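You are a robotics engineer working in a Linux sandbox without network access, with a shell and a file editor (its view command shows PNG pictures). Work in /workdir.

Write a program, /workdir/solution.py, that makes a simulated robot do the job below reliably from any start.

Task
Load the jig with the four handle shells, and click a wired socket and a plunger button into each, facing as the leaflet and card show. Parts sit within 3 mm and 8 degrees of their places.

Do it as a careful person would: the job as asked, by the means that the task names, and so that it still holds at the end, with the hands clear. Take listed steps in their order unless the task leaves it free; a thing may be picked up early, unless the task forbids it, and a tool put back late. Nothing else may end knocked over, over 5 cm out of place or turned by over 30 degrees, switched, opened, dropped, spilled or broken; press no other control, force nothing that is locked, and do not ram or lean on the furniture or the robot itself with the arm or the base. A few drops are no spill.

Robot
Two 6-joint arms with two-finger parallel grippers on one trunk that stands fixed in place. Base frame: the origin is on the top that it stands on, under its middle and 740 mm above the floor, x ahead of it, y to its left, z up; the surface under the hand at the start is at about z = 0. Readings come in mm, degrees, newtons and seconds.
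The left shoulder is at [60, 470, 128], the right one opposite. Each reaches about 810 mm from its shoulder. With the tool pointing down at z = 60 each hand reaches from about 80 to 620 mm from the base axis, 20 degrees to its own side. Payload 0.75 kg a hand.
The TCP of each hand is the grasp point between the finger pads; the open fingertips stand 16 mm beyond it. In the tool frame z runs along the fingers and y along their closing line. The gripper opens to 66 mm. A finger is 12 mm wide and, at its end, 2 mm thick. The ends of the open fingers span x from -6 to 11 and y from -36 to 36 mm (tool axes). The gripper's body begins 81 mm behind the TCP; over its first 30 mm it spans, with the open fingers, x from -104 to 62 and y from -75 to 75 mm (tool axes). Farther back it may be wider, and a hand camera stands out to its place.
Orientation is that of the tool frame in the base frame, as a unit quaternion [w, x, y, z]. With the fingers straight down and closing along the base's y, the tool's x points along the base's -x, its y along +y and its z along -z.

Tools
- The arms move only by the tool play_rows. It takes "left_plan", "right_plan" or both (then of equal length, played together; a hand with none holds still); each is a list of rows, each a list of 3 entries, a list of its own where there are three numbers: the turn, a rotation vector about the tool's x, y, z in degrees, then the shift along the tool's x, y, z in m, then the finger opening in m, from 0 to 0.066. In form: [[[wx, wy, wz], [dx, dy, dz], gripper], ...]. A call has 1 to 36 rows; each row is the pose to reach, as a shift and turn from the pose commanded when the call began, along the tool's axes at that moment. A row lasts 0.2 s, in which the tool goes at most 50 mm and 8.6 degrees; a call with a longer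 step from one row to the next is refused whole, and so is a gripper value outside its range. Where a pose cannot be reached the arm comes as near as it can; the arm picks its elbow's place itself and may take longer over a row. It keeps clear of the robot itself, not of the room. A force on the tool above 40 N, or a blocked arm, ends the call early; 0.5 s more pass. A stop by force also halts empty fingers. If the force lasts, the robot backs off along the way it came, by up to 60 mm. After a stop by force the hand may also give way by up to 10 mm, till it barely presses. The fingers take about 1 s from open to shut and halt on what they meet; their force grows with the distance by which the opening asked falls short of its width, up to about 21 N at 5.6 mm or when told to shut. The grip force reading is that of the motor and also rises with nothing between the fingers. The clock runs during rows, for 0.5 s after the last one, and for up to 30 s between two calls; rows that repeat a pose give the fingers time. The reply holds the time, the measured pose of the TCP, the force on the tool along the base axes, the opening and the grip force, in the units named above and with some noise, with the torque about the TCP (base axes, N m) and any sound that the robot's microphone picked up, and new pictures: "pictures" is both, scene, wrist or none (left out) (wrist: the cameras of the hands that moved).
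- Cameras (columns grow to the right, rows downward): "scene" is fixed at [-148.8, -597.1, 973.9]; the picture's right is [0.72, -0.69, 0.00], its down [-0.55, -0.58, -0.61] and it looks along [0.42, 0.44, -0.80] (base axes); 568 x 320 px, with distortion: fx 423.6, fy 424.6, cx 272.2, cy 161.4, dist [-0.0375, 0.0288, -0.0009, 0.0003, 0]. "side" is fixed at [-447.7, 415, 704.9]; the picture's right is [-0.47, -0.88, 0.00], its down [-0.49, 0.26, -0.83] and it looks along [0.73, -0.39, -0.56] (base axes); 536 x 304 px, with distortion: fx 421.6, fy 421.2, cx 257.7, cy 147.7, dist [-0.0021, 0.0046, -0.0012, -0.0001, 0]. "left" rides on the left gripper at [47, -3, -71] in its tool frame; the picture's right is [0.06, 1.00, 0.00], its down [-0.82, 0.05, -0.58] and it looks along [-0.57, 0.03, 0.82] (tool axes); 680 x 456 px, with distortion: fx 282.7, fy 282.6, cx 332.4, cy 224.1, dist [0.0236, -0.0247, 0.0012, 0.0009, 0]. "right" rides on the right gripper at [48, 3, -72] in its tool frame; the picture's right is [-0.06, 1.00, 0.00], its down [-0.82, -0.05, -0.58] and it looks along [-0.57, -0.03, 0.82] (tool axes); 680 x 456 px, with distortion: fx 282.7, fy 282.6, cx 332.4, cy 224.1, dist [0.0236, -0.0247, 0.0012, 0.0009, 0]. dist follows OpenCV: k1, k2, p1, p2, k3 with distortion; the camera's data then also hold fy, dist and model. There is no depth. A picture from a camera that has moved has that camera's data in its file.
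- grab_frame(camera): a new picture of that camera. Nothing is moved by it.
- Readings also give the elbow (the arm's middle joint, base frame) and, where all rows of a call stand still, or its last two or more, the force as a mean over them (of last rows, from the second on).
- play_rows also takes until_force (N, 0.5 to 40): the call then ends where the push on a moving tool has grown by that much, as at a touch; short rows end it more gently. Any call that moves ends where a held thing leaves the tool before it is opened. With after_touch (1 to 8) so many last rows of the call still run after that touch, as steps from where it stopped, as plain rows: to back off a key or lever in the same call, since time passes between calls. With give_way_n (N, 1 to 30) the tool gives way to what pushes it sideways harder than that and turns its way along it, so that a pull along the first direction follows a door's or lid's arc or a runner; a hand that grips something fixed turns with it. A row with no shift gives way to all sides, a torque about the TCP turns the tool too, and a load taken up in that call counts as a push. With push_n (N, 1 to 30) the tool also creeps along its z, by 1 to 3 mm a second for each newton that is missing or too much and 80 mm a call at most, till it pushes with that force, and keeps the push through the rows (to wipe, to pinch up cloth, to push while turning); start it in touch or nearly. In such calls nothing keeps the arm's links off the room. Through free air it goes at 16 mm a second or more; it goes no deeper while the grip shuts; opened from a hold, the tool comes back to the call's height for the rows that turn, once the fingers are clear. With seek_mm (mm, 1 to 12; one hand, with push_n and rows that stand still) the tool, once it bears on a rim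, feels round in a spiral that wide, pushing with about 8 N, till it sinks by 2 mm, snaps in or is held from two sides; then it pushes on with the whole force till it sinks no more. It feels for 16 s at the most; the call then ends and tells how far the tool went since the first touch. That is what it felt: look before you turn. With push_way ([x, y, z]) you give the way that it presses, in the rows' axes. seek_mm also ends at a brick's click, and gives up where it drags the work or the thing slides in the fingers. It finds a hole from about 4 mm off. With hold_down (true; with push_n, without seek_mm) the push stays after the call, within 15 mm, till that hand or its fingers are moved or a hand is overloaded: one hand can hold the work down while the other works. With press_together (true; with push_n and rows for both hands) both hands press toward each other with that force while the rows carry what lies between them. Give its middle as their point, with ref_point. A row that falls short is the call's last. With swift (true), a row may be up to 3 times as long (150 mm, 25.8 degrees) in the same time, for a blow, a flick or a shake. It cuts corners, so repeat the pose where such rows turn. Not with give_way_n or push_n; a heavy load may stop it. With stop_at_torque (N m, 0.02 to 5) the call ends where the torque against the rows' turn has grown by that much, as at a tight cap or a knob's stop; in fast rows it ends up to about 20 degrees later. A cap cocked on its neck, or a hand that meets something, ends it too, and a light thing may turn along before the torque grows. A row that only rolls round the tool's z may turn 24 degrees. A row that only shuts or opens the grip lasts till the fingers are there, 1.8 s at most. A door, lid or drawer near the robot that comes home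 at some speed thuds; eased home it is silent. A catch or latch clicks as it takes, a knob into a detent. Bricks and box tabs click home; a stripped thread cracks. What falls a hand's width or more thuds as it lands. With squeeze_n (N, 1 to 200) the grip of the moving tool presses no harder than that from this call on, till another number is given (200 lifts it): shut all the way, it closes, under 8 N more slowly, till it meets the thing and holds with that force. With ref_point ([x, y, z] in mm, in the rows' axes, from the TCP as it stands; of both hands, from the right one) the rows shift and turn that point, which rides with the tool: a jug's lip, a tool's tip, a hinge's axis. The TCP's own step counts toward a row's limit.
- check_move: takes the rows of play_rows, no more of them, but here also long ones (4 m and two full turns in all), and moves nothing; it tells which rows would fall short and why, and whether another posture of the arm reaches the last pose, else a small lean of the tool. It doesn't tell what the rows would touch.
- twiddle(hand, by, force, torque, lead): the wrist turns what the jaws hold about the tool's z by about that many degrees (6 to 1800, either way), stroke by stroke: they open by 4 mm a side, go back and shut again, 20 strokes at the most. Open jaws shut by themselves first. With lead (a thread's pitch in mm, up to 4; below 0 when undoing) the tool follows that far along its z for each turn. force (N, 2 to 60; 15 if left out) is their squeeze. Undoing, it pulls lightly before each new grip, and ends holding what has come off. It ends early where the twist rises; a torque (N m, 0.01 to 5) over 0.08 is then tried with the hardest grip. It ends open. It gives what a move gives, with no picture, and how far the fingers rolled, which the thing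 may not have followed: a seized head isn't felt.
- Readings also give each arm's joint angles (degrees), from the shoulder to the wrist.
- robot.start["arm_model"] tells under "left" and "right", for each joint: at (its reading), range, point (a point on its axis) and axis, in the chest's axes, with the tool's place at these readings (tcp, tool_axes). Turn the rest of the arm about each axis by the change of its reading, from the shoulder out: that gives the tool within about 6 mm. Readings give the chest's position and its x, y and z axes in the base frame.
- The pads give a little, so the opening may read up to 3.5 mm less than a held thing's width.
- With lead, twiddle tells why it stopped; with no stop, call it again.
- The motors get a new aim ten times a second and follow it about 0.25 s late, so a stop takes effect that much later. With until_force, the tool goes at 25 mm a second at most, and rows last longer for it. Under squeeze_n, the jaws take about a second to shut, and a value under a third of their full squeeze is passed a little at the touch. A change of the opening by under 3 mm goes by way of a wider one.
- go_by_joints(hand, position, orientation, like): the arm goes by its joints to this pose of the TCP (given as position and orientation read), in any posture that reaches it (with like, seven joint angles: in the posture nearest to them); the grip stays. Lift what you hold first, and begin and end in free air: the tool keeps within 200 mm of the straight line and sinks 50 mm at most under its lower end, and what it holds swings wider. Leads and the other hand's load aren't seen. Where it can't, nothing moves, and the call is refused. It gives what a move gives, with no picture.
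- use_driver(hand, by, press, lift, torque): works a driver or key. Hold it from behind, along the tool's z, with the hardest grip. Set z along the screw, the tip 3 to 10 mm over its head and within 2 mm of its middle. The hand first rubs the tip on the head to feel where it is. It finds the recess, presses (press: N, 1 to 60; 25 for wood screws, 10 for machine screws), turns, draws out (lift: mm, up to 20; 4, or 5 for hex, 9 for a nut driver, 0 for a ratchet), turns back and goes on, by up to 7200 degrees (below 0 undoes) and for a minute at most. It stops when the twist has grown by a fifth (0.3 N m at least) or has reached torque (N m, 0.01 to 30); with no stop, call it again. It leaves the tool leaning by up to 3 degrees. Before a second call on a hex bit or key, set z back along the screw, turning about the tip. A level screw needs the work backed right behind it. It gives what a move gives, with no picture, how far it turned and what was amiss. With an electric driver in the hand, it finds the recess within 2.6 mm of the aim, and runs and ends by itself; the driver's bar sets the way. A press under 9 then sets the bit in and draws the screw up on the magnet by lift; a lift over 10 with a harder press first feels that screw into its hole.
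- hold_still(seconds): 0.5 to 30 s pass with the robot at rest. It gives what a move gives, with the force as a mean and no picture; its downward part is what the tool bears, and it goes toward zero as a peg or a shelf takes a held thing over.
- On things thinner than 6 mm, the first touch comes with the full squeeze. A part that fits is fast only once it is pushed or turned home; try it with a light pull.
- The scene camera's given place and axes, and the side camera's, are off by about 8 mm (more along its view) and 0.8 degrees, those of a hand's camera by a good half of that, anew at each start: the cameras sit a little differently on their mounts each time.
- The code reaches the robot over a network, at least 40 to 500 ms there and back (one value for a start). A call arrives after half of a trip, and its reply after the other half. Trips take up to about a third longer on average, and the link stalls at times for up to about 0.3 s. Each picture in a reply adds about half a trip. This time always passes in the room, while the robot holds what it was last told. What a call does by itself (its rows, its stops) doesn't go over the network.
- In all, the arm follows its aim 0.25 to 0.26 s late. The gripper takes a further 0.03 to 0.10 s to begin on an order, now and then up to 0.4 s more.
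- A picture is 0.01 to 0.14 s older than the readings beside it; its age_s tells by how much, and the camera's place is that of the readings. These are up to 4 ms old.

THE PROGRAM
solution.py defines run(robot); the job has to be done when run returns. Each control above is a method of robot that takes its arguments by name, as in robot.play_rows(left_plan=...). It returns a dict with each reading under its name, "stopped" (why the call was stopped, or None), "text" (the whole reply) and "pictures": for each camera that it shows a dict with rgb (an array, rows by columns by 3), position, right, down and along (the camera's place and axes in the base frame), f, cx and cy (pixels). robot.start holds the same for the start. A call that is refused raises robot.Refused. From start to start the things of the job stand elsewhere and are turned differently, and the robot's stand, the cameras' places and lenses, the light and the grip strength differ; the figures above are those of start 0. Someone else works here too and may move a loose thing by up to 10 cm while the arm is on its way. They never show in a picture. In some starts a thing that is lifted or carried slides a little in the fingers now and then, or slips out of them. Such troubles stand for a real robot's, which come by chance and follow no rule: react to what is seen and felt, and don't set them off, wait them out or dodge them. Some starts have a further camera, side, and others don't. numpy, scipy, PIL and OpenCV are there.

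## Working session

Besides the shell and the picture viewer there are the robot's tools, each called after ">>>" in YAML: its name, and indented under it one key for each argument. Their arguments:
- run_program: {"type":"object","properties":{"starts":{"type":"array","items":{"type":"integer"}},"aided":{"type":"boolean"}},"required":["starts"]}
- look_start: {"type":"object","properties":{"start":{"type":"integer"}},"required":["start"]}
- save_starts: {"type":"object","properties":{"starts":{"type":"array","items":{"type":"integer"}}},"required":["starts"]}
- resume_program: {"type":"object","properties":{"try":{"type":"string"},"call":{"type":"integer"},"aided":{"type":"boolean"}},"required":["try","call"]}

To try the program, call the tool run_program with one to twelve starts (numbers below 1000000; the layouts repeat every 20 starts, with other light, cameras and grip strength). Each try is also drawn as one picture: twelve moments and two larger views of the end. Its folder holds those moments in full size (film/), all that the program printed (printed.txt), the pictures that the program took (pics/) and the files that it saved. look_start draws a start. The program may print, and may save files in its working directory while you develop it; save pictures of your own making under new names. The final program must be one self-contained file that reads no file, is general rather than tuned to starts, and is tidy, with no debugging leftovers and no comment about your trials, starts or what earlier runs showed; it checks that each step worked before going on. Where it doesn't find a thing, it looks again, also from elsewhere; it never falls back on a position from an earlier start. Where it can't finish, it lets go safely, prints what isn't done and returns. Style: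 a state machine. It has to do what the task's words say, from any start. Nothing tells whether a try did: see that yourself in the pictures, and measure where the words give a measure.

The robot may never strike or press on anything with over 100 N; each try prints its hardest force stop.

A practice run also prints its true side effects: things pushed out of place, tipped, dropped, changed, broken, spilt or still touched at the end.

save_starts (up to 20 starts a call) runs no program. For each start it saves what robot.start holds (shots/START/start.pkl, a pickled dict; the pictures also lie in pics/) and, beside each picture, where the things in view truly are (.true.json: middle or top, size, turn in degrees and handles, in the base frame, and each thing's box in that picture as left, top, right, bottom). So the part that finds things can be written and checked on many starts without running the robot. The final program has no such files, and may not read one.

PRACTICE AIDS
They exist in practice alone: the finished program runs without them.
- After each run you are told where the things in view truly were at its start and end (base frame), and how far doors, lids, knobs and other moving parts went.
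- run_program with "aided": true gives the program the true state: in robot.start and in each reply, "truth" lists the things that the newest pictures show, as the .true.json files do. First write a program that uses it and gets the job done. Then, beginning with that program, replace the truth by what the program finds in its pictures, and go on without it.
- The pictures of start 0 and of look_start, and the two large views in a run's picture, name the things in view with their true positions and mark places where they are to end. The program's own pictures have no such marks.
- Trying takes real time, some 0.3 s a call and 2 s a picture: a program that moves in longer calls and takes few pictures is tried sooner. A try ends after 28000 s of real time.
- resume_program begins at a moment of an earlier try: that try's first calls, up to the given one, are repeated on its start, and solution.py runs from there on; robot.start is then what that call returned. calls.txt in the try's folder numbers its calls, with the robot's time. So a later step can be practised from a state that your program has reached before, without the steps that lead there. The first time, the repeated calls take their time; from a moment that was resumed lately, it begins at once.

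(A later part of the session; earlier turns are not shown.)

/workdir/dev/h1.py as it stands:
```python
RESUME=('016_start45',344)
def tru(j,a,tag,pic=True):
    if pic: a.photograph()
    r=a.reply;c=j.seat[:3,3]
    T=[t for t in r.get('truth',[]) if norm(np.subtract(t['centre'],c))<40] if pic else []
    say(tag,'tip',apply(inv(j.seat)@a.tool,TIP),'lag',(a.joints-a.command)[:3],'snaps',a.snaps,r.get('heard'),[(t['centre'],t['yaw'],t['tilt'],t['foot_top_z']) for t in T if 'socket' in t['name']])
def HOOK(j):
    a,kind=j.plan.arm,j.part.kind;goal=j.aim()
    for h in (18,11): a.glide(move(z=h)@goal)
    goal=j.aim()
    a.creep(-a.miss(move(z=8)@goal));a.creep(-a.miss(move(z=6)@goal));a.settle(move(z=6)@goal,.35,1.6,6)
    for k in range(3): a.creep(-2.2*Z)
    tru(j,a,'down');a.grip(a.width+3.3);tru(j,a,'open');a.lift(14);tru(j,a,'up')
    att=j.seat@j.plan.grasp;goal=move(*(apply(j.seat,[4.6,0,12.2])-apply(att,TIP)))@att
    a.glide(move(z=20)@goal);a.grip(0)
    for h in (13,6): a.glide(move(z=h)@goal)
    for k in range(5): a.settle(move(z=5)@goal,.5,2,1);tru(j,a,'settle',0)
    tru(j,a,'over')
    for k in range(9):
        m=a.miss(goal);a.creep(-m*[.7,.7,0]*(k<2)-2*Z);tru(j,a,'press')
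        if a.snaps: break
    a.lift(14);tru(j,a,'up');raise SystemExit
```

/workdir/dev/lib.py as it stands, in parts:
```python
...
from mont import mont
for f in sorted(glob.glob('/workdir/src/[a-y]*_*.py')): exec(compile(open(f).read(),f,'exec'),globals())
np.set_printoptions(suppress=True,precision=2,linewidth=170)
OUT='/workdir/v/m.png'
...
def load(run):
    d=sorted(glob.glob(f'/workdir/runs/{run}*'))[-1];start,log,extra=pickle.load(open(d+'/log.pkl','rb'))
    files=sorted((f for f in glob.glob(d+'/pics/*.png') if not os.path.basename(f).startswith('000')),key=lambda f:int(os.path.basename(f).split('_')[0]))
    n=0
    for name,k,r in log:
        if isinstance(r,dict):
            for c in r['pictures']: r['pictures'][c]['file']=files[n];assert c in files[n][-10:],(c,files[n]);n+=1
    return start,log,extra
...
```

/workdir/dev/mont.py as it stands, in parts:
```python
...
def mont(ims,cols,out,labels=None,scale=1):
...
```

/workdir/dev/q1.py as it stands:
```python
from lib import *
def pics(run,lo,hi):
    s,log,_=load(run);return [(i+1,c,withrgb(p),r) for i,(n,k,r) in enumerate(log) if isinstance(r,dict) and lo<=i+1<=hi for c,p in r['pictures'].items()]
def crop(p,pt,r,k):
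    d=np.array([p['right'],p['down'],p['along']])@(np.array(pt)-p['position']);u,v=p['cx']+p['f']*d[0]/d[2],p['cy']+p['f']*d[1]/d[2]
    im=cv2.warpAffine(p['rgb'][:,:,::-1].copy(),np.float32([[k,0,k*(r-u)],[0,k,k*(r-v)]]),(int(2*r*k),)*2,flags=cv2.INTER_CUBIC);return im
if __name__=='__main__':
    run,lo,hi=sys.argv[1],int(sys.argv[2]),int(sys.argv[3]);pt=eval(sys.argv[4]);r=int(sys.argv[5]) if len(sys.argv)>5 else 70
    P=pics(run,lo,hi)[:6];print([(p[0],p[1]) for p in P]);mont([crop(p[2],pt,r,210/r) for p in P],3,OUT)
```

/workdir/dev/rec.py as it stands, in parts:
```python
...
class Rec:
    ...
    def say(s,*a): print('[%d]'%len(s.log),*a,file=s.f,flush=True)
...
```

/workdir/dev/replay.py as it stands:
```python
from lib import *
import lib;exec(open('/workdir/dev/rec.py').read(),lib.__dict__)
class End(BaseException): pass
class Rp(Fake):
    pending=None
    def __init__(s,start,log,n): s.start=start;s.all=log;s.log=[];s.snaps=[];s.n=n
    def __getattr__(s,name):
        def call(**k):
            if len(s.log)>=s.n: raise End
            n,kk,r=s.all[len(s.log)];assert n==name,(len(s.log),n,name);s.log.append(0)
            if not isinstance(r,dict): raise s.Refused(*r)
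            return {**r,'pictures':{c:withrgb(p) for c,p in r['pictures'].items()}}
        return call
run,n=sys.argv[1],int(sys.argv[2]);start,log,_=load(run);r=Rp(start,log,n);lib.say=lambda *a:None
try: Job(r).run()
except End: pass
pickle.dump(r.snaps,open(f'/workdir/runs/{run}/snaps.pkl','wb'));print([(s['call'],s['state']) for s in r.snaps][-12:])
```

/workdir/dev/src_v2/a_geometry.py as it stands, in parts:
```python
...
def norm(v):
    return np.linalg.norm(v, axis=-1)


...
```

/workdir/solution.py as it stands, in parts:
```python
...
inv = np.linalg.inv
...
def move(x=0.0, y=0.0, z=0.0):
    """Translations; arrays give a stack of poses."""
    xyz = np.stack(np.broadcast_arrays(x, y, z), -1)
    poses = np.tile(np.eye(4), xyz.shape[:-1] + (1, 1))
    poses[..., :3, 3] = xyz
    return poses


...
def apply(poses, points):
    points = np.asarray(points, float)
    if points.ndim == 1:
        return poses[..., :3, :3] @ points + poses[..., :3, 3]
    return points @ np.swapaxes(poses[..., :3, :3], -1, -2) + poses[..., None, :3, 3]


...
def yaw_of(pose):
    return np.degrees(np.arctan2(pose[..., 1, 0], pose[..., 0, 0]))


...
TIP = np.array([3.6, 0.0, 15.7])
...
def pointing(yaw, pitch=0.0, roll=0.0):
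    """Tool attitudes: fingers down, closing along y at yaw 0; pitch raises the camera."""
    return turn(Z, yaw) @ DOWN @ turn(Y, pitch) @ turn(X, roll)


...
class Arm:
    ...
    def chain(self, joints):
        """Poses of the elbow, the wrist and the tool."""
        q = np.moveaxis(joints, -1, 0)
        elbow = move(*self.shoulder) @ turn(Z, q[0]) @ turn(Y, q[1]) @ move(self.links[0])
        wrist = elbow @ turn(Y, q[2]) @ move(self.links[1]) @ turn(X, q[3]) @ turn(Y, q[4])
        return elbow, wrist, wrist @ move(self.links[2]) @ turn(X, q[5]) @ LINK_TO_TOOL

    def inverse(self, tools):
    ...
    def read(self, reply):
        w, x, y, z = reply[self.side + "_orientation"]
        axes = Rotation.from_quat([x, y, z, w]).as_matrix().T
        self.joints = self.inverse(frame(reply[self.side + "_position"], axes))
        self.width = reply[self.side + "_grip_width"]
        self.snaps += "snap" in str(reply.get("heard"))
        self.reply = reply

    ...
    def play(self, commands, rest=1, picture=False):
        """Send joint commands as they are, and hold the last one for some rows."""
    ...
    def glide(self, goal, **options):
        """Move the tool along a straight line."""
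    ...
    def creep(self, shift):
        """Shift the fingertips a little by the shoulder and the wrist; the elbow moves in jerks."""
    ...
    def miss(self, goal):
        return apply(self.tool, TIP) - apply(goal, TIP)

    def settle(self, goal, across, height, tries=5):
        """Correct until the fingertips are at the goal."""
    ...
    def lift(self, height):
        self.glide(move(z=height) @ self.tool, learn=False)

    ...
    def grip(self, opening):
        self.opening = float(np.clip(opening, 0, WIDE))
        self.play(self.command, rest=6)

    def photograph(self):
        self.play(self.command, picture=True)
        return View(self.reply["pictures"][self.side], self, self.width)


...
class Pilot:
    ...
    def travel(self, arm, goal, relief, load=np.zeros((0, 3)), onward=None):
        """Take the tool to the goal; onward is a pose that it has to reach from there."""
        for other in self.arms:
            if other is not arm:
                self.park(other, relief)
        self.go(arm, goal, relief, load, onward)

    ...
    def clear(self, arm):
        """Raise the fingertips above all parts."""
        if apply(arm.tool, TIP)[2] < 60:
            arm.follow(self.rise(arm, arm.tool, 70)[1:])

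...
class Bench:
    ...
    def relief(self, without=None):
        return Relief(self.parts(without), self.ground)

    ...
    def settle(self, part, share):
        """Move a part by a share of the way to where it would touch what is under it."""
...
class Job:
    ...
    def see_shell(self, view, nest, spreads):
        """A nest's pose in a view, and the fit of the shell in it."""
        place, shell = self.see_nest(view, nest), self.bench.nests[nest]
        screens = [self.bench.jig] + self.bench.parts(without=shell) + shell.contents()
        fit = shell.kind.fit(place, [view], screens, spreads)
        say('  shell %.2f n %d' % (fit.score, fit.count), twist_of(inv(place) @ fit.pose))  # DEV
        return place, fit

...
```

>>> resume_program:
  try: "016_start45"
  call: 344
  aided: true

```text
start 45: the program ran to its end; ended at 649 s after 50 calls; force stops 0; side effects: none; picture: runs/019_start45/film.png
truly, at the start (base frame, mm): handle shell middle [231.0, 257.0, 24.0], turned -170.0 degrees; handle shell middle [158.0, 34.0, 19.0], turned 63.0 degrees; handle shell middle [336.0, 285.0, 24.0], turned 96.0 degrees; handle shell middle [394.0, 73.0, 14.0], turned 171.0 degrees; wired socket middle [405.0, -115.0, 2.0], turned -122.0 degrees; wired socket middle [122.0, -216.0, 2.0], turned -2.0 degrees; wired socket middle [275.0, -158.0, 12.0], turned -179.0 degrees; plunger button middle [366.0, -7.0, 10.0], turned -136.0 degrees; wired socket middle [249.0, -317.0, 9.0], turned -72.0 degrees; narrow foam tray middle [234.0, 262.0, 8.0], turned -83.0 degrees; leaflet middle [581.0, -48.0, 133.0], turned -93.0 degrees; long parts block middle [340.0, -340.0, 14.0], turned -124.0 degrees; detail card middle [589.0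, -421.0, 133.0], turned -92.0 degrees
truly, at the end (base frame, mm): handle shell middle [267.0, -10.0, 24.0], turned 0.0 degrees; handle shell middle [267.0, -152.0, 24.0], turned 0.0 degrees; handle shell middle [267.0, 64.0, 24.0], turned 0.0 degrees; handle shell middle [268.0, -82.0, 24.0], turned 0.0 degrees; wired socket middle [276.0, 69.0, 20.0], turned -3.0 degrees; wired socket middle [122.0, -216.0, 2.0], turned -2.0 degrees; wired socket middle [408.0, -203.0, 2.0], turned 168.0 degrees; plunger button middle [366.0, -7.0, 10.0], turned -136.0 degrees; narrow foam tray middle [234.0, 262.0, 8.0], turned -83.0 degrees; leaflet middle [581.0, -48.0, 133.0], turned -93.0 degrees; long parts block middle [340.0, -340.0, 14.0], turned -124.0 degrees
```

```bash
cd /workdir; tail -n +7 $(ls -d runs/* | tail -1)/dev.txt | cut -c1-200
```

```text
[360] down tip [-0.73  0.8   7.25] lag [ 0.09 -0.71 -0.23] snaps 0 None [([276.0, 68.0, 22.0], 0.0, 2, [12.0, 33.0])]
[362] open tip [-1.21  0.27  7.57] lag [ 0.13 -0.84 -0.05] snaps 0 None [([275.0, 67.0, 20.0], 3.0, 6, [8.0, 31.0])]
[364] up tip [-1.26 -0.41 19.69] lag [0.12 1.72 1.11] snaps 0 None [([276.0, 68.0, 20.0], -3.0, 6, [8.0, 31.0])]
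[369] settle tip [ 5.46 -0.27 17.26] lag [-0.07  1.85  0.03] snaps 0 None []
[370] settle tip [ 4.65  0.38 24.25] lag [-0.03  1.83 -1.28] snaps 0 None []
[371] settle tip [ 3.76  0.5  14.07] lag [-0.   -0.71  0.08] snaps 0 None []
[372] settle tip [ 5.26 -0.12 16.08] lag [-0.03  1.82 -0.17] snaps 0 None []
[373] settle tip [ 4.15 -1.29 16.13] lag [0.02 1.57 0.3 ] snaps 0 None []
[374] over tip [ 4.16 -0.98 16.63] lag [ 0.03  1.69 -0.02] snaps 0 None [([276.0, 68.0, 20.0], -3.0, 6, [8.0, 32.0])]
[376] press tip [ 3.81 -0.6  14.23] lag [ 0.04 -0.31  0.04] snaps 0 None [([276.0, 68.0, 20.0], -3.0, 6, [9.0, 32.0])]
[378] press tip [ 4.2   0.03 13.4 ] lag [ 0.01 -0.34 -0.11] snaps 0 None [([276.0, 69.0, 20.0], -3.0, 5, [9.0, 31.0])]
[380] press tip [ 5.93 -0.19 12.8 ] lag [ 0.02 -0.47 -0.15] snaps 0 None [([277.0, 68.0, 22.0], 1.0, 5, [10.0, 33.0])]
[382] press tip [ 6.5   0.21 11.69] lag [ 0.06 -0.55 -0.16] snaps 0 None [([277.0, 69.0, 21.0], 1.0, 7, [10.0, 33.0])]
[384] press tip [ 6.59  0.55 11.47] lag [ 0.05 -0.76 -0.09] snaps 0 None [([277.0, 69.0, 21.0], 1.0, 7, [9.0, 33.0])]
[386] press tip [ 6.55  0.59 11.46] lag [-0.   -1.05  0.08] snaps 0 None [([277.0, 69.0, 21.0], 1.0, 6, [10.0, 33.0])]
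[388] press tip [ 6.65  0.58 11.46] lag [-0.01 -1.22  0.05] snaps 0 None [([277.0, 69.0, 21.0], 1.0, 6, [9.0, 33.0])]
[390] press tip [ 6.71  0.75 11.38] lag [-0.03 -1.09 -0.59] snaps 0 None [([277.0, 69.0, 21.0], 1.0, 7, [9.0, 33.0])]
[392] press tip [ 6.85  0.85 11.28] lag [-0.   -1.3  -0.54] snaps 0 None [([278.0, 69.0, 21.0], 1.0, 7, [9.0, 33.0])]
[394] up tip [ 8.02  3.05 33.45] lag [-0.05  2.   -0.81] snaps 0 None [([276.0, 69.0, 20.0], -3.0, 6, [8.0, 32.0])]
```

```bash
cd /workdir/dev; python - <<'E'
import pickle,numpy as np
np.set_printoptions(suppress=True,precision=2,linewidth=190)
s,log,_=pickle.load(open('../runs/019_start45/log.pkl','rb'))
for i in range(361,378):
    n,k,r=log[i];p=k['right_plan']
    print(i+1,len(p),np.r_[p[-1][0]],np.r_[p[-1][1]]*1000,r['time'],r['right_position'],r['right_joint angles'],r['right_contact_force'])
print(log[369][2]['text'][:300])
E
```

```text
362 2 [-0. -0. -0.] [-0. -0. -0.] 608.0 [289.8, 69.4, 37.2] [65.9, 54.6, 0.0, 38.6, 2.9, 84.6, 64.3] [-9.6, -20.4, 2.8]
363 3 [-2.64 -1.25 -0.3 ] [ -0.19   5.96 -44.31] 609.5 [289.7, 68.3, 48.4] [65.9, 54.5, 0.0, 36.7, 2.8, 86.9, 64.3] [-0.1, 0.1, -7.3]
364 2 [-0.  0. -0.] [0. 0. 0.] 610.7 [289.7, 68.7, 49.3] [65.9, 54.4, 0.0, 36.7, 2.9, 86.9, 64.3] [0.4, 0.5, -7.3]
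365 2 [ 2.81 -0.5  -0.08] [-7.01 -5.83 14.96] 612.0 [295.9, 68.6, 59.9] [65.9, 54.9, 0.0, 33.6, 1.4, 89.1, 64.3] [-12.4, -28.6, -3.6]
366 7 [-0. -0.  0.] [0. 0. 0.] 614.3 [296.4, 68.2, 60.1] [65.8, 55.4, 0.0, 32.6, 1.4, 89.9, 64.3] [-12.4, -24.6, -3.4]
367 2 [-2.06 -0.26 -0.48] [  6.12   4.7  -13.51] 615.5 [293.8, 68.9, 50.9] [66.0, 55.3, 0.0, 34.7, 1.7, 88.1, 64.1] [15.2, 31.8, 0.6]
368 2 [ 0.04 -0.62  0.41] [-2.05 -0.8   5.02] 616.7 [294.3, 69.5, 47.5] [66.0, 54.8, 0.0, 36.3, 1.5, 86.4, 64.1] [12.5, 26.3, 0.5]
369 2 [ 0.11 -0.22 -0.02] [-0.78 -0.37 -0.  ] 617.8 [295.9, 68.9, 46.9] [66.0, 54.7, 0.0, 36.5, 1.0, 86.2, 64.1] [10.1, 23.7, -0.9]
370 2 [-0.18  0.37  0.03] [ 1.28  0.61 -0.01] 619.1 [295.1, 69.5, 53.9] [66.1, 54.6, 0.0, 35.3, 1.2, 87.4, 64.1] [0.7, 0.6, -2.7]
371 2 [2.39 1.14 0.08] [ 1.53 -5.1  28.9 ] 620.4 [294.3, 69.7, 43.7] [66.1, 55.2, 0.0, 36.2, 1.3, 86.3, 64.1] [-10.0, -23.4, 0.9]
372 2 [-1.83 -1.5  -0.1 ] [ -2.48   2.4  -26.57] 621.5 [295.7, 69.1, 45.7] [66.1, 55.0, 0.0, 36.2, 0.9, 86.3, 64.1] [13.8, 31.2, 1.7]
373 2 [-0.16  0.42  0.03] [ 1.47  0.54 -0.01] 622.8 [294.6, 68.0, 45.7] [66.1, 54.8, 0.0, 36.6, 1.0, 86.5, 64.1] [-2.5, -8.2, -6.2]
374 2 [0. 0. 0.] [0. 0. 0.] 624.0 [294.6, 68.3, 46.2] [66.1, 54.8, 0.0, 36.5, 1.0, 86.5, 64.1] [-2.1, -5.8, -6.0]
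375 2 [1.63 0.77 0.06] [ 0.78 -3.   22.39] 625.2 [294.3, 68.5, 43.8] [66.1, 55.0, 0.0, 36.5, 1.1, 86.4, 64.1] [-8.9, -21.5, -0.4]
376 2 [0. 0. 0.] [-0. -0.  0.] 626.4 [294.3, 68.7, 43.8] [66.1, 55.1, 0.0, 36.4, 1.1, 86.4, 64.1] [-8.1, -18.6, -0.2]
377 2 [ 0.18 -0.5  -0.03] [-1.93 -0.36  2.  ] 627.6 [294.5, 69.1, 43.0] [66.1, 55.2, 0.0, 36.4, 1.1, 86.2, 64.1] [-9.7, -22.3, 1.0]
378 2 [ 0. -0.  0.] [0. 0. 0.] 628.8 [294.7, 69.3, 43.0] [66.1, 55.2, 0.0, 36.3, 1.1, 86.2, 64.1] [-9.3, -20.0, 0.2]
time: 619.1
left_position: [318.9, 445.0, 255.2]
left_orientation: [-0.017, 0.002, 1.0, -0.015]
left_contact_force: [1.9, 0.6, -0.9]
left_torque: [0.04, 0.01, 0.0]
left_grip_width: 66.0
left_grasp_force: 0.0
left_joint angles: [4.1, -17.4, 0.0, 103.1, 1.9, 96.1, 4.0]
left_elbow: [27.0, 472.0, 432.1]
```

```bash
cd /workdir/dev; python - <<'E'
import pickle,numpy as np
np.set_printoptions(suppress=True,precision=2,linewidth=190)
R=[]
for r in ('41','40','45','48'):
    s,log,_=pickle.load(open(f'../runs/016_start{r}/log.pkl','rb'));prev=None
    for n,k,x in log:
        if n!='play_rows' or not isinstance(x,dict): continue
        side='left' if 'left_plan' in k else 'right';p=k[side+'_plan']
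        if prev is not None and np.abs(p[-1][1]).max()<1e-6 and np.abs(p[-1][0]).max()<1e-4 and x[side+'_position'][2]>60:
            R.append((x[side+'_joint angles'][3],len(p),np.linalg.norm(np.subtract(x[side+'_position'],prev[side+'_position'])),x[side+'_joint angles'][3]-prev[side+'_joint angles'][3]))
        prev=x
R=np.array(R)
for lo,hi in ((15,30),(30,36),(36,42),(42,50),(50,60),(60,75),(75,95),(95,160)):
    m=(R[:,0]>=lo)&(R[:,0]<hi)
    if m.any(): print(lo,hi,m.sum(),'drift mm median/90/max',np.percentile(R[m,2],[50,90,100]),'elbow',np.percentile(R[m,3],[5,50,95]))
E
```

```text
15 30 10 drift mm median/90/max [0.14 0.34 1.35] elbow [-0.16 -0.05  0.  ]
30 36 11 drift mm median/90/max [0.17 0.65 0.75] elbow [-0.2   0.    0.05]
36 42 6 drift mm median/90/max [0.26 2.5  3.69] elbow [-0.48 -0.05  0.08]
42 50 66 drift mm median/90/max [0.52 2.72 4.98] elbow [-0.3   0.    0.07]
50 60 93 drift mm median/90/max [0.32 1.83 4.85] elbow [-0.4  0.   0.1]
60 75 166 drift mm median/90/max [0.36 1.5  4.68] elbow [-0.27  0.    0.1 ]
75 95 241 drift mm median/90/max [0.41 1.72 3.41] elbow [-0.2  0.   0.1]
95 160 580 drift mm median/90/max [0.36 0.68 3.07] elbow [-0.1  0.   0.1]
```

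```bash
cd /workdir; python - <<'E'
s=open('dev/h1.py').read()
i=s.index("    tru(j,a,'down')")
s=s[:i]+'''    tru(j,a,'down');a.grip(a.width+4);tru(j,a,'open')
    h=lambda:apply(inv(j.seat)@a.tool,TIP)
    for k in range(12):
        if h()[2]>8.2: break
        a.creep(1.0*Z);tru(j,a,'raise',0)
    a.grip(0);tru(j,a,'closed %.1f'%a.width)
    for k in range(6):
        a.creep(-1.5*Z);tru(j,a,'push')
        if a.snaps: break
    for dx in (1,1,1,-1,-1,-1,-1,-1):
        if a.snaps: break
        a.creep(j.seat[:3,0]*dx*.8);tru(j,a,'sweep')
    a.grip(a.width+4);say(a.reply.get('heard'));a.lift(14);tru(j,a,'up');raise SystemExit
'''
s=s.replace("a.snaps,r.get('heard')","a.snaps,a.width")
open('dev/h1.py','w').write(s)
E
cat src/[a-y]_*.py dev/rec.py dev/h1.py > solution.py
```

```text
(no output)
```

>>> resume_program:
  try: "016_start45"
  call: 344
  aided: true

```text
start 45: the program ran to its end; ended at 651 s after 51 calls; force stops 0; side effects: none; picture: runs/020_start45/film.png
truly, at the start (base frame, mm): handle shell middle [231.0, 257.0, 24.0], turned -170.0 degrees; handle shell middle [158.0, 34.0, 19.0], turned 63.0 degrees; handle shell middle [336.0, 285.0, 24.0], turned 96.0 degrees; handle shell middle [394.0, 73.0, 14.0], turned 171.0 degrees; wired socket middle [405.0, -115.0, 2.0], turned -122.0 degrees; wired socket middle [122.0, -216.0, 2.0], turned -2.0 degrees; wired socket middle [275.0, -158.0, 12.0], turned -179.0 degrees; plunger button middle [366.0, -7.0, 10.0], turned -136.0 degrees; wired socket middle [249.0, -317.0, 9.0], turned -72.0 degrees; narrow foam tray middle [234.0, 262.0, 8.0], turned -83.0 degrees; leaflet middle [581.0, -48.0, 133.0], turned -93.0 degrees; long parts block middle [340.0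, -340.0, 14.0], turned -124.0 degrees; detail card middle [589.0, -421.0, 133.0], turned -92.0 degrees
truly, at the end (base frame, mm): handle shell middle [267.0, -10.0, 24.0], turned 0.0 degrees; handle shell middle [267.0, -152.0, 24.0], turned 0.0 degrees; handle shell middle [266.0, 62.0, 24.0], turned 0.0 degrees; handle shell middle [268.0, -82.0, 24.0], turned 0.0 degrees; wired socket middle [276.0, 68.0, 20.0], turned -3.0 degrees; wired socket middle [122.0, -216.0, 2.0], turned -2.0 degrees; wired socket middle [408.0, -203.0, 2.0], turned 168.0 degrees; plunger button middle [366.0, -7.0, 10.0], turned -136.0 degrees; narrow foam tray middle [234.0, 262.0, 8.0], turned -83.0 degrees; leaflet middle [581.0, -48.0, 133.0], turned -93.0 degrees; long parts block middle [340.0, -340.0, 14.0], turned -124.0 degrees
```

```bash
cd /workdir; tail -n +7 $(ls -d runs/* | tail -1)/dev.txt | cut -c1-200
```

```text
[360] down tip [-1.67 -2.    8.67] lag [ 0.17 -1.08  0.02] snaps 0 10.9 [([275.0, 65.0, 24.0], 0.0, 2, [13.0, 34.0])]
[362] open tip [-1.58 -0.73  8.63] lag [ 0.18 -0.92 -0.29] snaps 0 14.4 [([274.0, 67.0, 19.0], 0.0, 18, [4.0, 34.0])]
[364] closed 10.9 tip [-1.59 -0.64  7.13] lag [ 0.18 -0.85 -0.14] snaps 0 10.9 [([274.0, 66.0, 20.0], -1.0, 14, [6.0, 33.0])]
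[366] push tip [-1.59 -0.64  7.03] lag [ 0.18 -0.99 -0.13] snaps 0 10.9 [([274.0, 66.0, 19.0], -1.0, 14, [6.0, 33.0])]
[368] push tip [-1.49 -0.64  7.03] lag [ 0.17 -1.12 -0.16] snaps 0 10.9 [([274.0, 66.0, 19.0], -1.0, 14, [6.0, 33.0])]
[370] push tip [-1.52 -0.68  7.05] lag [ 0.15 -1.05 -0.58] snaps 0 10.9 [([274.0, 66.0, 20.0], -1.0, 14, [6.0, 33.0])]
[372] push tip [-1.52 -0.58  7.05] lag [ 0.16 -1.16 -0.66] snaps 0 10.9 [([274.0, 66.0, 20.0], -1.0, 14, [6.0, 33.0])]
[374] push tip [-1.42 -0.48  7.05] lag [ 0.15 -1.26 -0.77] snaps 0 10.9 [([274.0, 67.0, 19.0], -1.0, 14, [6.0, 33.0])]
[376] push tip [-1.39 -0.38  7.04] lag [ 0.19 -1.44 -0.71] snaps 0 10.9 [([274.0, 67.0, 19.0], -1.0, 14, [6.0, 33.0])]
[378] sweep tip [-1.22  0.06  6.91] lag [ 0.25 -1.55 -0.46] snaps 0 10.9 [([274.0, 67.0, 19.0], -1.0, 14, [6.0, 33.0])]
[380] sweep tip [-1.12  0.16  7.01] lag [ 0.25 -1.5  -0.58] snaps 0 10.9 [([274.0, 67.0, 19.0], -1.0, 14, [6.0, 33.0])]
[382] sweep tip [-1.02  0.16  7.01] lag [ 0.24 -1.48 -0.62] snaps 0 10.9 [([274.0, 67.0, 19.0], -1.0, 14, [6.0, 33.0])]
[384] sweep tip [-1.26 -0.7   7.27] lag [ 0.11 -1.24 -1.13] snaps 0 10.9 [([274.0, 66.0, 20.0], -1.0, 13, [6.0, 33.0])]
[386] sweep tip [-1.26 -0.6   7.27] lag [ 0.11 -1.2  -1.21] snaps 0 10.9 [([274.0, 66.0, 20.0], -1.0, 13, [6.0, 33.0])]
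[388] sweep tip [-1.26 -0.6   7.27] lag [ 0.11 -1.2  -1.21] snaps 0 10.9 [([274.0, 66.0, 20.0], -1.0, 13, [6.0, 33.0])]
[390] sweep tip [-1.28 -0.54  7.25] lag [-0.04 -1.27 -1.04] snaps 0 10.9 [([274.0, 66.0, 20.0], -1.0, 13, [6.0, 33.0])]
[392] sweep tip [-1.28 -0.54  7.25] lag [-0.04 -1.27 -1.04] snaps 0 10.9 [([274.0, 66.0, 20.0], -1.0, 13, [6.0, 33.0])]
[393] None
[395] up tip [-1.87 -0.17 24.1 ] lag [-0.06  1.39  0.87] snaps 0 14.9 [([276.0, 68.0, 20.0], -3.0, 6, [8.0, 31.0])]
```

```bash
cd /workdir; python - <<'E'
s=open('dev/h1.py').read()
i=s.index("    tru(j,a,'down')")
s=s[:i]+'''    a.grip(a.width+3.3);a.lift(14);j.held=None;j.pilot.clear(a);a=j.arms[0];a.grip(OPEN)
    att=move(*j.seat[:3,3])@pointing(yaw_of(j.seat));goal=move(*(apply(j.seat,AT)-apply(att,TIP)))@att
    j.pilot.travel(a,move(z=30)@goal,j.bench.relief())
    for h in (22,15,8): a.glide(move(z=h)@goal)
    place,fit=j.see_shell(a.photograph(),3,(.2,.2,.05,.05,.05,.2));j.seat=fit.pose@kind.seat;goal=move(*(apply(j.seat,AT)-apply(att,TIP)))@att
    a.settle(move(z=6)@goal,.4,2,6);tru(j,a,'over elbow %.0f'%a.joints[2])
    for k in range(2): a.creep(-a.miss(goal)*[.7,.7,0]-2*Z)
    tru(j,a,'touch')
    for k in range(9):
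        m=a.miss(goal);a.play(a.inverse(move(-m[0],-m[1],-3)@a.chain(a.command)[2]));tru(j,a,'press')
        if a.snaps: break
    a.heading*=0;a.lift(14);tru(j,a,'up');raise SystemExit
OPEN,AT=8.5,[-.3,.2,10.1]
'''
open('dev/h1.py','w').write(s)
E
cat src/[a-y]_*.py dev/rec.py dev/h1.py > solution.py
```

```text
(no output)
```

>>> resume_program:
  try: "016_start45"
  call: 344
  aided: true

```text
start 45: the program ran to its end; ended at 641 s after 41 calls; force stops 0; side effects: none; picture: runs/021_start45/film.png
truly, at the start (base frame, mm): handle shell middle [231.0, 257.0, 24.0], turned -170.0 degrees; handle shell middle [158.0, 34.0, 19.0], turned 63.0 degrees; handle shell middle [336.0, 285.0, 24.0], turned 96.0 degrees; handle shell middle [394.0, 73.0, 14.0], turned 171.0 degrees; wired socket middle [405.0, -115.0, 2.0], turned -122.0 degrees; wired socket middle [122.0, -216.0, 2.0], turned -2.0 degrees; wired socket middle [275.0, -158.0, 12.0], turned -179.0 degrees; plunger button middle [366.0, -7.0, 10.0], turned -136.0 degrees; wired socket middle [249.0, -317.0, 9.0], turned -72.0 degrees; narrow foam tray middle [234.0, 262.0, 8.0], turned -83.0 degrees; leaflet middle [581.0, -48.0, 133.0], turned -93.0 degrees; long parts block middle [340.0, -340.0, 14.0], turned -124.0 degrees; detail card middle [589.0, -421.0, 133.0], turned -92.0 degrees
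truly, at the end (base frame, mm): handle shell middle [267.0, -10.0, 24.0], turned 0.0 degrees; handle shell middle [267.0, -152.0, 24.0], turned 0.0 degrees; handle shell middle [266.0, 64.0, 24.0], turned 0.0 degrees; handle shell middle [268.0, -82.0, 24.0], turned 0.0 degrees; wired socket middle [276.0, 68.0, 20.0], turned 0.0 degrees; wired socket middle [122.0, -216.0, 2.0], turned -2.0 degrees; wired socket middle [408.0, -203.0, 2.0], turned 168.0 degrees; plunger button middle [366.0, -7.0, 10.0], turned -136.0 degrees; wired socket middle [249.0, -317.0, 9.0], turned -72.0 degrees; narrow foam tray middle [234.0, 262.0, 8.0], turned -83.0 degrees; long parts block middle [340.0, -340.0, 14.0], turned -124.0 degrees; leaflet middle [581.0, -48.0, 133.0], turned -93.0 degrees; detail card middle [589.0, -421.0, 133.0], turned -92.0 degrees
```

```bash
cd /workdir; tail -n +7 $(ls -d runs/* | tail -1)/dev.txt | cut -c1-200
```

```text
[371]   jig 0.44 n 150 [ 0.07  0.12 -0.39 -0.03 -0.03 -0.02]
[371]   shell 0.65 n 203 [ 0.01 -0.1  -0.12 -0.01 -0.02  0.37]
[378] over elbow 73 tip [-0.31  0.56 13.68] lag [-0.11 -0.49 -0.21] snaps 0 9.0 [([276.0, 68.0, 20.0], 1.0, 4, [9.0, 31.0])]
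[381] touch tip [-0.63  0.45 11.88] lag [-0.15 -0.84 -0.06] snaps 1 9.0 [([276.0, 67.0, 20.0], 0.0, 0, [10.0, 30.0])]
[383] press tip [-0.33 -0.05 11.88] lag [-0.17 -1.06 -0.32] snaps 1 9.0 [([276.0, 67.0, 20.0], 0.0, 0, [10.0, 30.0])]
[385] up tip [-1.18  1.47 19.89] lag [-0.16  1.77  0.25] snaps 1 9.0 [([276.0, 68.0, 20.0], 0.0, 0, [10.0, 30.0])]
```

```bash
cd /workdir/dev; (nohup sh -c "python replay.py 016_start40 1920; python replay.py 016_start41 830" > a.txt 2>&1 &) ; (nohup sh -c "python replay.py 016_start48 1558; python replay.py 016_start45 1100" > b.txt 2>&1 &); sleep 2; sed -i 's#/workdir/src/#/workdir/dev/src_r/#' /dev/null; grep -v "   at \|   press\|  jig \|  shell \|fixture\|== carry\|== choose\|== recover" ../runs/016_start40/dev.txt | awk -F'[][]' '$2>=610 && $2<=1130' | cut -c1-175 | head -75
```

```text
[618] TROUBLE the fingers don't get around the plunger button 
[619] == look plunger button 3 None
[627]   look [192.3  64.8   9.3] y169 up [0.01 0.02 1.  ] score 0.71 n 127 moved [ 0.52  0.71 -0.32  1.12 -0.69 -0.54]
[627] == pick plunger button 3 None
[627]   plan left cost 0.6 w 9.2/18.7 tip [ 0.   1.7 12.5] back [0.   0.26 0.97] camx [-0.  -1.   0.3] slant 14/15 -> nest 3 [339.7  46.3  21.4] y-0 up [0. 0. 1.] ease 79.00
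[634]   hover 0.83 n 61 [0.1  0.54 0.07] [-0.58  0.36  0.04]
[640]   grasp miss [ 0.05 -0.17  0.4 ] width 8.3
[643]   held 0.43 0.43 n 41 w 8.3 [-0.05 -0.12 -0.07 -0.33 -0.17  0.05] tip [ 0.09  1.56 12.21]
[646] == insert plunger button 3 left
[647]   held 0.66 0.66 n 41 w 8.3 [ 0.1   0.03 -0.39 -0.25  0.26 -0.03] tip [-0.07  1.48 12.61]
[650]   held 0.51 0.51 n 38 w 8.3 [-0.05  0.05 -0.1   1.31 -0.18 -0.03] tip [ 0.02  1.71 12.67]
[655]    end [-0.28  0.5  -0.86] 1
[657] == clicked plunger button 3 left
[657] == look plunger button 2 None
[667]   look [ 477.1 -282.1    6.8] y29 up [-0.01  0.02  1.  ] score 0.57 n 132 moved [ 0.5   0.75  0.33  0.8  -0.62 -2.23]
[667] == pick plunger button 2 None
[667]   plan right cost 1.2 w 9.2/18.7 tip [ 0.  -0.1 12.1] back [0.   0.13 0.99] camx [-0.  -1.   0.1] slant 7/8 -> nest 2 [339.4 -25.7  21.4] y-0 up [0. 0. 1.] ease 43.60
[675]   hover 0.64 n 68 [ 0.08 -0.35 -0.09] [-0.38  0.11  0.21]
[681]   grasp miss [-0.28  0.21  0.73] width 8.3
[684]   held 0.54 0.54 n 38 w 8.3 [-0.02 -0.31 -0.59 -3.59 -0.09  0.06] tip [ 0.04 -0.33 11.96]
[686] == insert plunger button 2 right
[687]   held 0.39 0.58 n 29 w 8.3 [-0.01  2.52 -3.59 14.38 -0.02 -0.13] tip [ 0.06  1.1  15.76]
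[690]   held 0.59 0.59 n 34 w 8.3 [ 0.06 -0.67  0.01  3.61  0.1  -0.11] tip [-0.04  2.76 15.61]
[701]    end [-0.23  0.26 -4.95] 0
[702] TROUBLE a pose is out of the right arm's reach 
[703] == look plunger button 2 None
[719] == search plunger button 2 None
[735] == survey plunger button 2 None
[808]   part plunger button [ 442.6 -429.9    9.2] y7 up [ 0.07 -0.04  1.  ]
[808]   part plunger button [ 237.1 -407.5    9.9] y-171 up [-0.    0.02  1.  ]
[808]   part plunger button [256.8 106.8  10.5] y92 up [-0.5   0.87 -0.03]
[808] == look plunger button 2 None
[820] == search plunger button 2 None
[836] == survey plunger button 2 None
[906]   part plunger button [ 236.7 -407.4    9.3] y-168 up [0.01 0.02 1.  ]
[906]   part plunger button [ 441.7 -430.3    8.9] y-3 up [-0.03 -0.09  1.  ]
[906]   part plunger button [256.6 105.3   5.9] y91 up [0.89 0.46 0.  ]
[906] == look plunger button 2 None
[914]   look [255.8 106.3   7.7] y95 up [0.89 0.46 0.03] score 0.57 n 92 moved [ 1.75 -0.17 -0.78 -0.25  1.88 -0.19]
[914] == pick plunger button 2 None
[914] TROUBLE there is no way to handle a plunger button where it is 
[915] == look plunger button 2 None
[924]   look [256.6 105.4   7. ] y92 up [0.86 0.5  0.02] score 0.63 n 80 moved [-0.53  0.58  0.78 -0.39 -1.32 -2.91]
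[924] == pick plunger button 2 None
[924] TROUBLE there is no way to handle a plunger button where it is 
[925] == look plunger button 2 None
[935]   look [273.3  78.1  15.4] y-105 up [ 0.01 -0.03  1.  ] score 0.58 n 30 moved [-15.08  23.06  25.65  36.96  91.22  81.48]
[935] == pick plunger button 2 None
[935] TROUBLE there is no way to handle a plunger button where it is 
[936] == look plunger button 2 None
[948] == search plunger button 2 None
[960] == survey plunger button 2 None
[1037]   part plunger button [ 236.8 -408.1    9.8] y-172 up [0.02 0.08 1.  ]
[1037]   part plunger button [375.4 105.1   6.6] y90 up [ 0.85  0.52 -0.01]
[1037]   part plunger button [ 374.3 -202.6    6. ] y-91 up [ 0.91  0.42 -0.01]
[1037] == look plunger button 2 None
[1044]   look [375.4 105.5   5.9] y84 up [ 0.93  0.37 -0.05] score 0.54 n 73 moved [-0.05 -0.51  0.07  0.91 -2.23  9.98]
[1044] == pick plunger button 2 None
[1044] TROUBLE there is no way to handle a plunger button where it is 
[1045] == look plunger button 2 None
[1055]   look [ 373.9 -202.9    3.4] y-86 up [0.96 0.29 0.02] score 0.59 n 58 moved [-2.52 -1.57  0.44 -1.18  1.32  7.59]
[1055] == pick plunger button 2 None
[1055] TROUBLE there is no way to handle a plunger button where it is 
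[1056] == look plunger button 2 None
[1065]   look [375.7 105.6   7.1] y78 up [ 0.86  0.5  -0.12] score 0.60 n 96 moved [ 1.79  0.25  0.26 -0.   -4.33 -8.45]
[1065] == pick plunger button 2 None
[1065] TROUBLE there is no way to handle a plunger button where it is 
[1066] == look plunger button 2 None
[1076]   look [ 373.6 -202.7    3.7] y-68 up [0.98 0.18 0.06] score 0.64 n 64 moved [-1.8   0.04  0.34  1.8   2.93  7.07]
[1076] == pick plunger button 2 None
[1076] TROUBLE there is no way to handle a plunger button where it is 
[1077] == look plunger button 2 None
[1087]   look [375.4 105.1   6.6] y75 up [ 0.86  0.5  -0.13] score 0.61 n 91 moved [-0.49  0.18 -0.29 -0.46 -1.12  0.26]
[1087] == pick plunger button 2 None
[1087]   plan left cost 27.0 w 19.1/28.6 tip [ 0.  -0.2  9.6] back [ 0.71  0.71 -0.  ] camx [ 0.7 -0.7  0. ] slant 17/45 -> nest None [465.5  23.    4.3] y96 up [0. 1. 0.] eassed: couldn't edit /dev/null: not a regular file
```

```bash
cd /workdir/dev; python - <<'E'
from q1 import *
P=pics('016_start40',684,715)
ims=[]
for i,c,p,r in P[:6]:
    if i<700: im=cv2.resize(p['rgb'][200:400,240:440,::-1],None,fx=2.1,fy=2.1,interpolation=cv2.INTER_CUBIC)
    else: im=crop(p,(338,-23,20),60,3.5)
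    ims.append(im)
print([p[0] for p in P]);mont(ims,3,OUT)
E
```

```text
[684, 687, 690, 707, 714]
```

View /workdir/v/m.png

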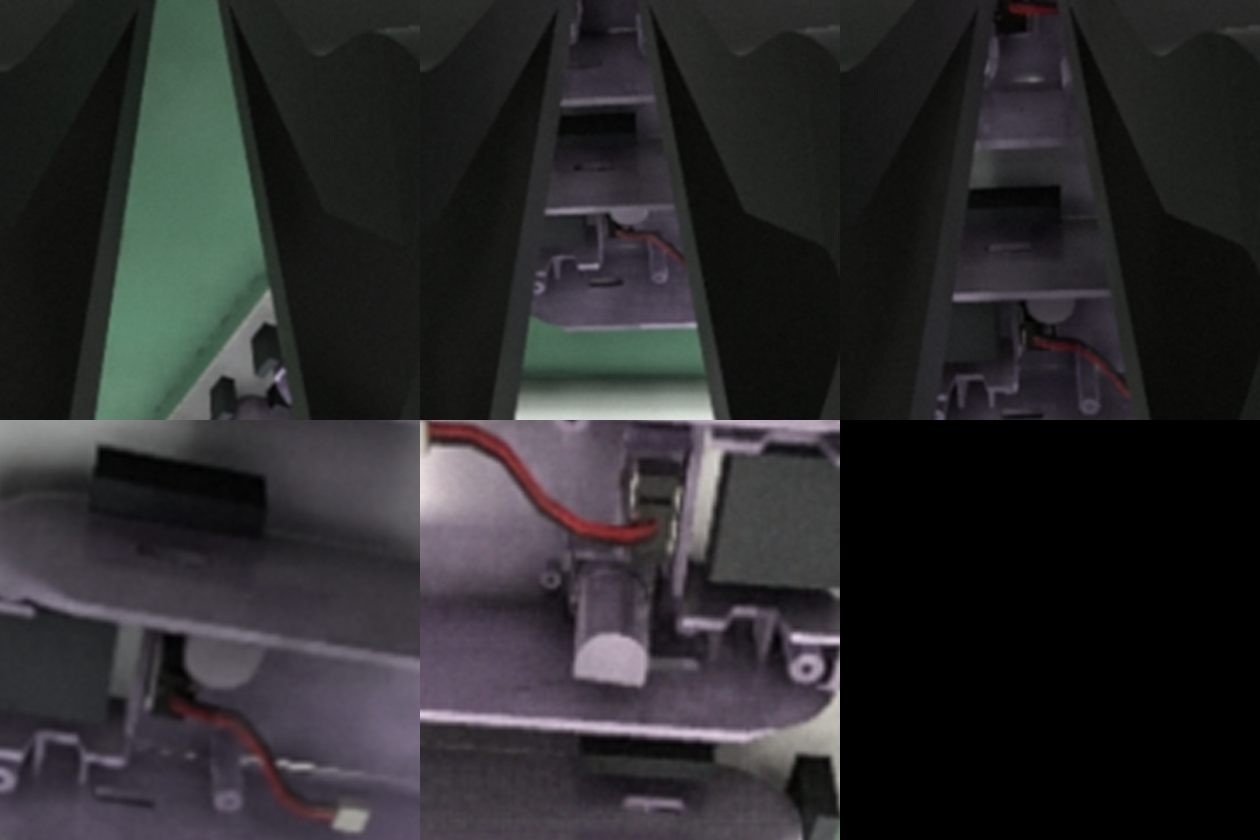

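```bash
cd /workdir/dev; python - <<'E'
from q1 import *
P=pics('016_start40',643,691)
P=[p for p in P if p[0] in (643,647,650,684,687,690)]
mont([cv2.resize(p['rgb'][120:220,280:380,::-1],None,fx=4.2,fy=4.2,interpolation=cv2.INTER_CUBIC) for i,c,p,r in P],3,OUT)
E
grep -h "held" ../runs/016_start4[0158]/dev.txt | awk '{print $1,$3,$4,$6,$8}' | awk '$5<9 && $5>7.5 {printf "%s %s/%s n%s; ", $1,$2,$3,$4}'; sed -n 95,133p ../src/b_models.py
```

```text
[113] 0.63/0.63 n33; [116] 0.63/0.63 n33; [643] 0.43/0.43 n41; [647] 0.66/0.66 n41; [650] 0.51/0.51 n38; [684] 0.54/0.54 n38; [687] 0.39/0.58 n29; [690] 0.59/0.59 n34; [1212] 0.45/0.45 n34; [1216] 0.51/0.51 n34; [1219] 0.49/0.49 n31; [1232] 0.04/0.19 n31; [1305] 0.67/0.67 n38; [1308] 0.82/0.82 n38; [1341] 0.86/0.86 n41; [1345] 0.89/0.89 n40; [1426] 0.65/0.65 n42; [1430] 0.56/0.56 n42; [1433] 0.54/0.54 n42; [1618] 0.70/0.70 n37; [1621] 0.66/0.66 n37; [1655] 0.58/0.58 n36; [1658] 0.69/0.69 n36; [1661] 0.66/0.66 n36; [1675] 0.05/0.28 n30; [1706] 0.67/0.67 n46; [1709] 0.69/0.69 n47; [1712] 0.74/0.74 n47; [113] 0.61/0.61 n33; [116] 0.71/0.71 n34; [151] 0.65/0.65 n44; [156] 0.53/0.53 n43; [1211] 0.71/0.71 n32; [1214] 0.41/0.41 n32; [1217] 0.74/0.74 n33; [1259] 0.78/0.78 n27; [1262] 0.73/0.73 n28; [1265] 0.73/0.73 n28; [1281] 0.77/0.77 n27; [1334] 0.51/0.51 n42; [1337] 0.47/0.47 n40; [1340] 0.71/0.71 n40; [1386] 0.42/0.42 n43; [1389] 0.50/0.50 n43; [1392] 0.63/0.63 n42; [1812] 0.56/0.56 n36; [1816] 0.31/0.31 n37; [1819] 0.70/0.70 n36; [1859] 0.53/0.53 n41; [1862] 0.38/0.38 n39; [1865] 0.50/0.50 n40; [1904] 0.35/0.54 n14; [1908] 0.65/0.65 n20; [1911] 0.56/0.56 n16; [1959] 0.73/0.73 n29; [1962] 0.63/0.63 n21; [1965] 0.48/0.48 n21; [190] 0.37/0.37 n38; [193] 0.43/0.43 n37; [228] 0.51/0.51 n57; [231] 0.56/0.56 n58; [261] 0.66/0.66 n61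; [265] 0.62/0.62 n61; [1325] 0.60/0.60 n33; [1329] 0.58/0.58 n32; [1332] 0.69/0.69 n31; [1345] 0.55/0.55 n31; [1381] 0.45/0.45 n35; [1385] 0.51/0.51 n40; [1388] 0.57/0.57 n40; [1427] 0.54/0.54 n40; [1430] 0.47/0.47 n41; [1433] 0.68/0.68 n36; [1474] 0.48/0.48 n62; [1477] 0.63/0.63 n62; [1480] 0.37/0.47 n70; [1487] 0.26/0.51 n63; [1519] 0.53/0.53 n49; [1523] 0.45/0.45 n49; [1526] 0.61/0.61 n49;     def section(radius, middle, flat):
        return np.vstack([arc(0, middle, radius, 0, 180, 9), [[-radius, flat], [radius, flat]]])
    return Body([(prism(section(5.3, -1.0, -4.3), 0, 4), PURPLE),
                 (prism(section(4.6, -0.6, -3.86), 3.5, 19.15), PURPLE)])


def make_board(width):
    """A printed board that leans back from its front edge at y = -96."""
    corners = [[x, y, z] for x in (-width / 2, width / 2) for y, z in ((-96, 0), (96, 0), (57, 265))]
    return Body([(np.array(corners, float), WHITE)])


@functools.lru_cache(maxsize=64)
def finger_cloud(opening):
    root = box(-26, 26, 3, 26, -81, -42) + opening / 2 * Y
    points = np.vstack([Body([(finger(opening, -12), BLACK)]).skin(3.0),
                        Body([(finger(opening, -42), BLACK), (root, BLACK)]).skin(9.0)])
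    return np.vstack([points, mirrored(points)])


JIG, SHELL, SOCKET, BUTTON = make_jig(), make_shell(), make_socket(), make_button()
LEAFLET, CARD = make_board(420), make_board(220)
TRAY = Body([(box(-75, 75, -145, 145, 0, 10), WHITE)]
            + [(wall * side, WHITE) for side in ([1, 1, 1], [-1, -1, 1])
               for wall in (box(69, 75, -145, 145, 9, 16), box(-70, 70, 139, 145, 9, 16))])
BLOCK = Body([(box(-50, 50, -87, 87, 0, 12), BLACK)]
             + [(pocket + y * Y, BLACK) for y in (-63, -21, 21, 63)
                for pocket in (box(-11.5, -2, -8.5, 8.5, 11, 18), box(24, 38, -6.5, 6.5, 11, 18),
                               box(-39, -34, 10.5, 16, 11, 28))])
# The hand behind the fingers: rail, camera, bracket and wrist.
BULK = Body([(box(-29, 29, -75, 75, -105, -81), BLACK), (box(30, 60, -13, 13, -90, -60), BLACK),
             (box(-104, -25, -25, 25, -148, -95), BLACK),
             (box(-35, 35, -35, 35, -220, -105), BLACK)]).skin(18.0)
POST_FOOT = Body([(prism(arc(0, 0, 54), 0, 38), BLACK), (prism(arc(-5, 0, 38), 0, 85), BLACK)])
POST_AXIS = unit(np.array([-0.28, 0, 1]))
POST = Body([(np.vstack([prism(arc(0, 0, 30), 0, 0) + h * POST_AXIS for h in (60, 420)]), BLACK)])
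ARM_FOOT = Body([(prism(arc(0, 0, 102), 0, 22), BLACK), (prism(arc(0, 0, 58), 0, 150), BLACK)])
```

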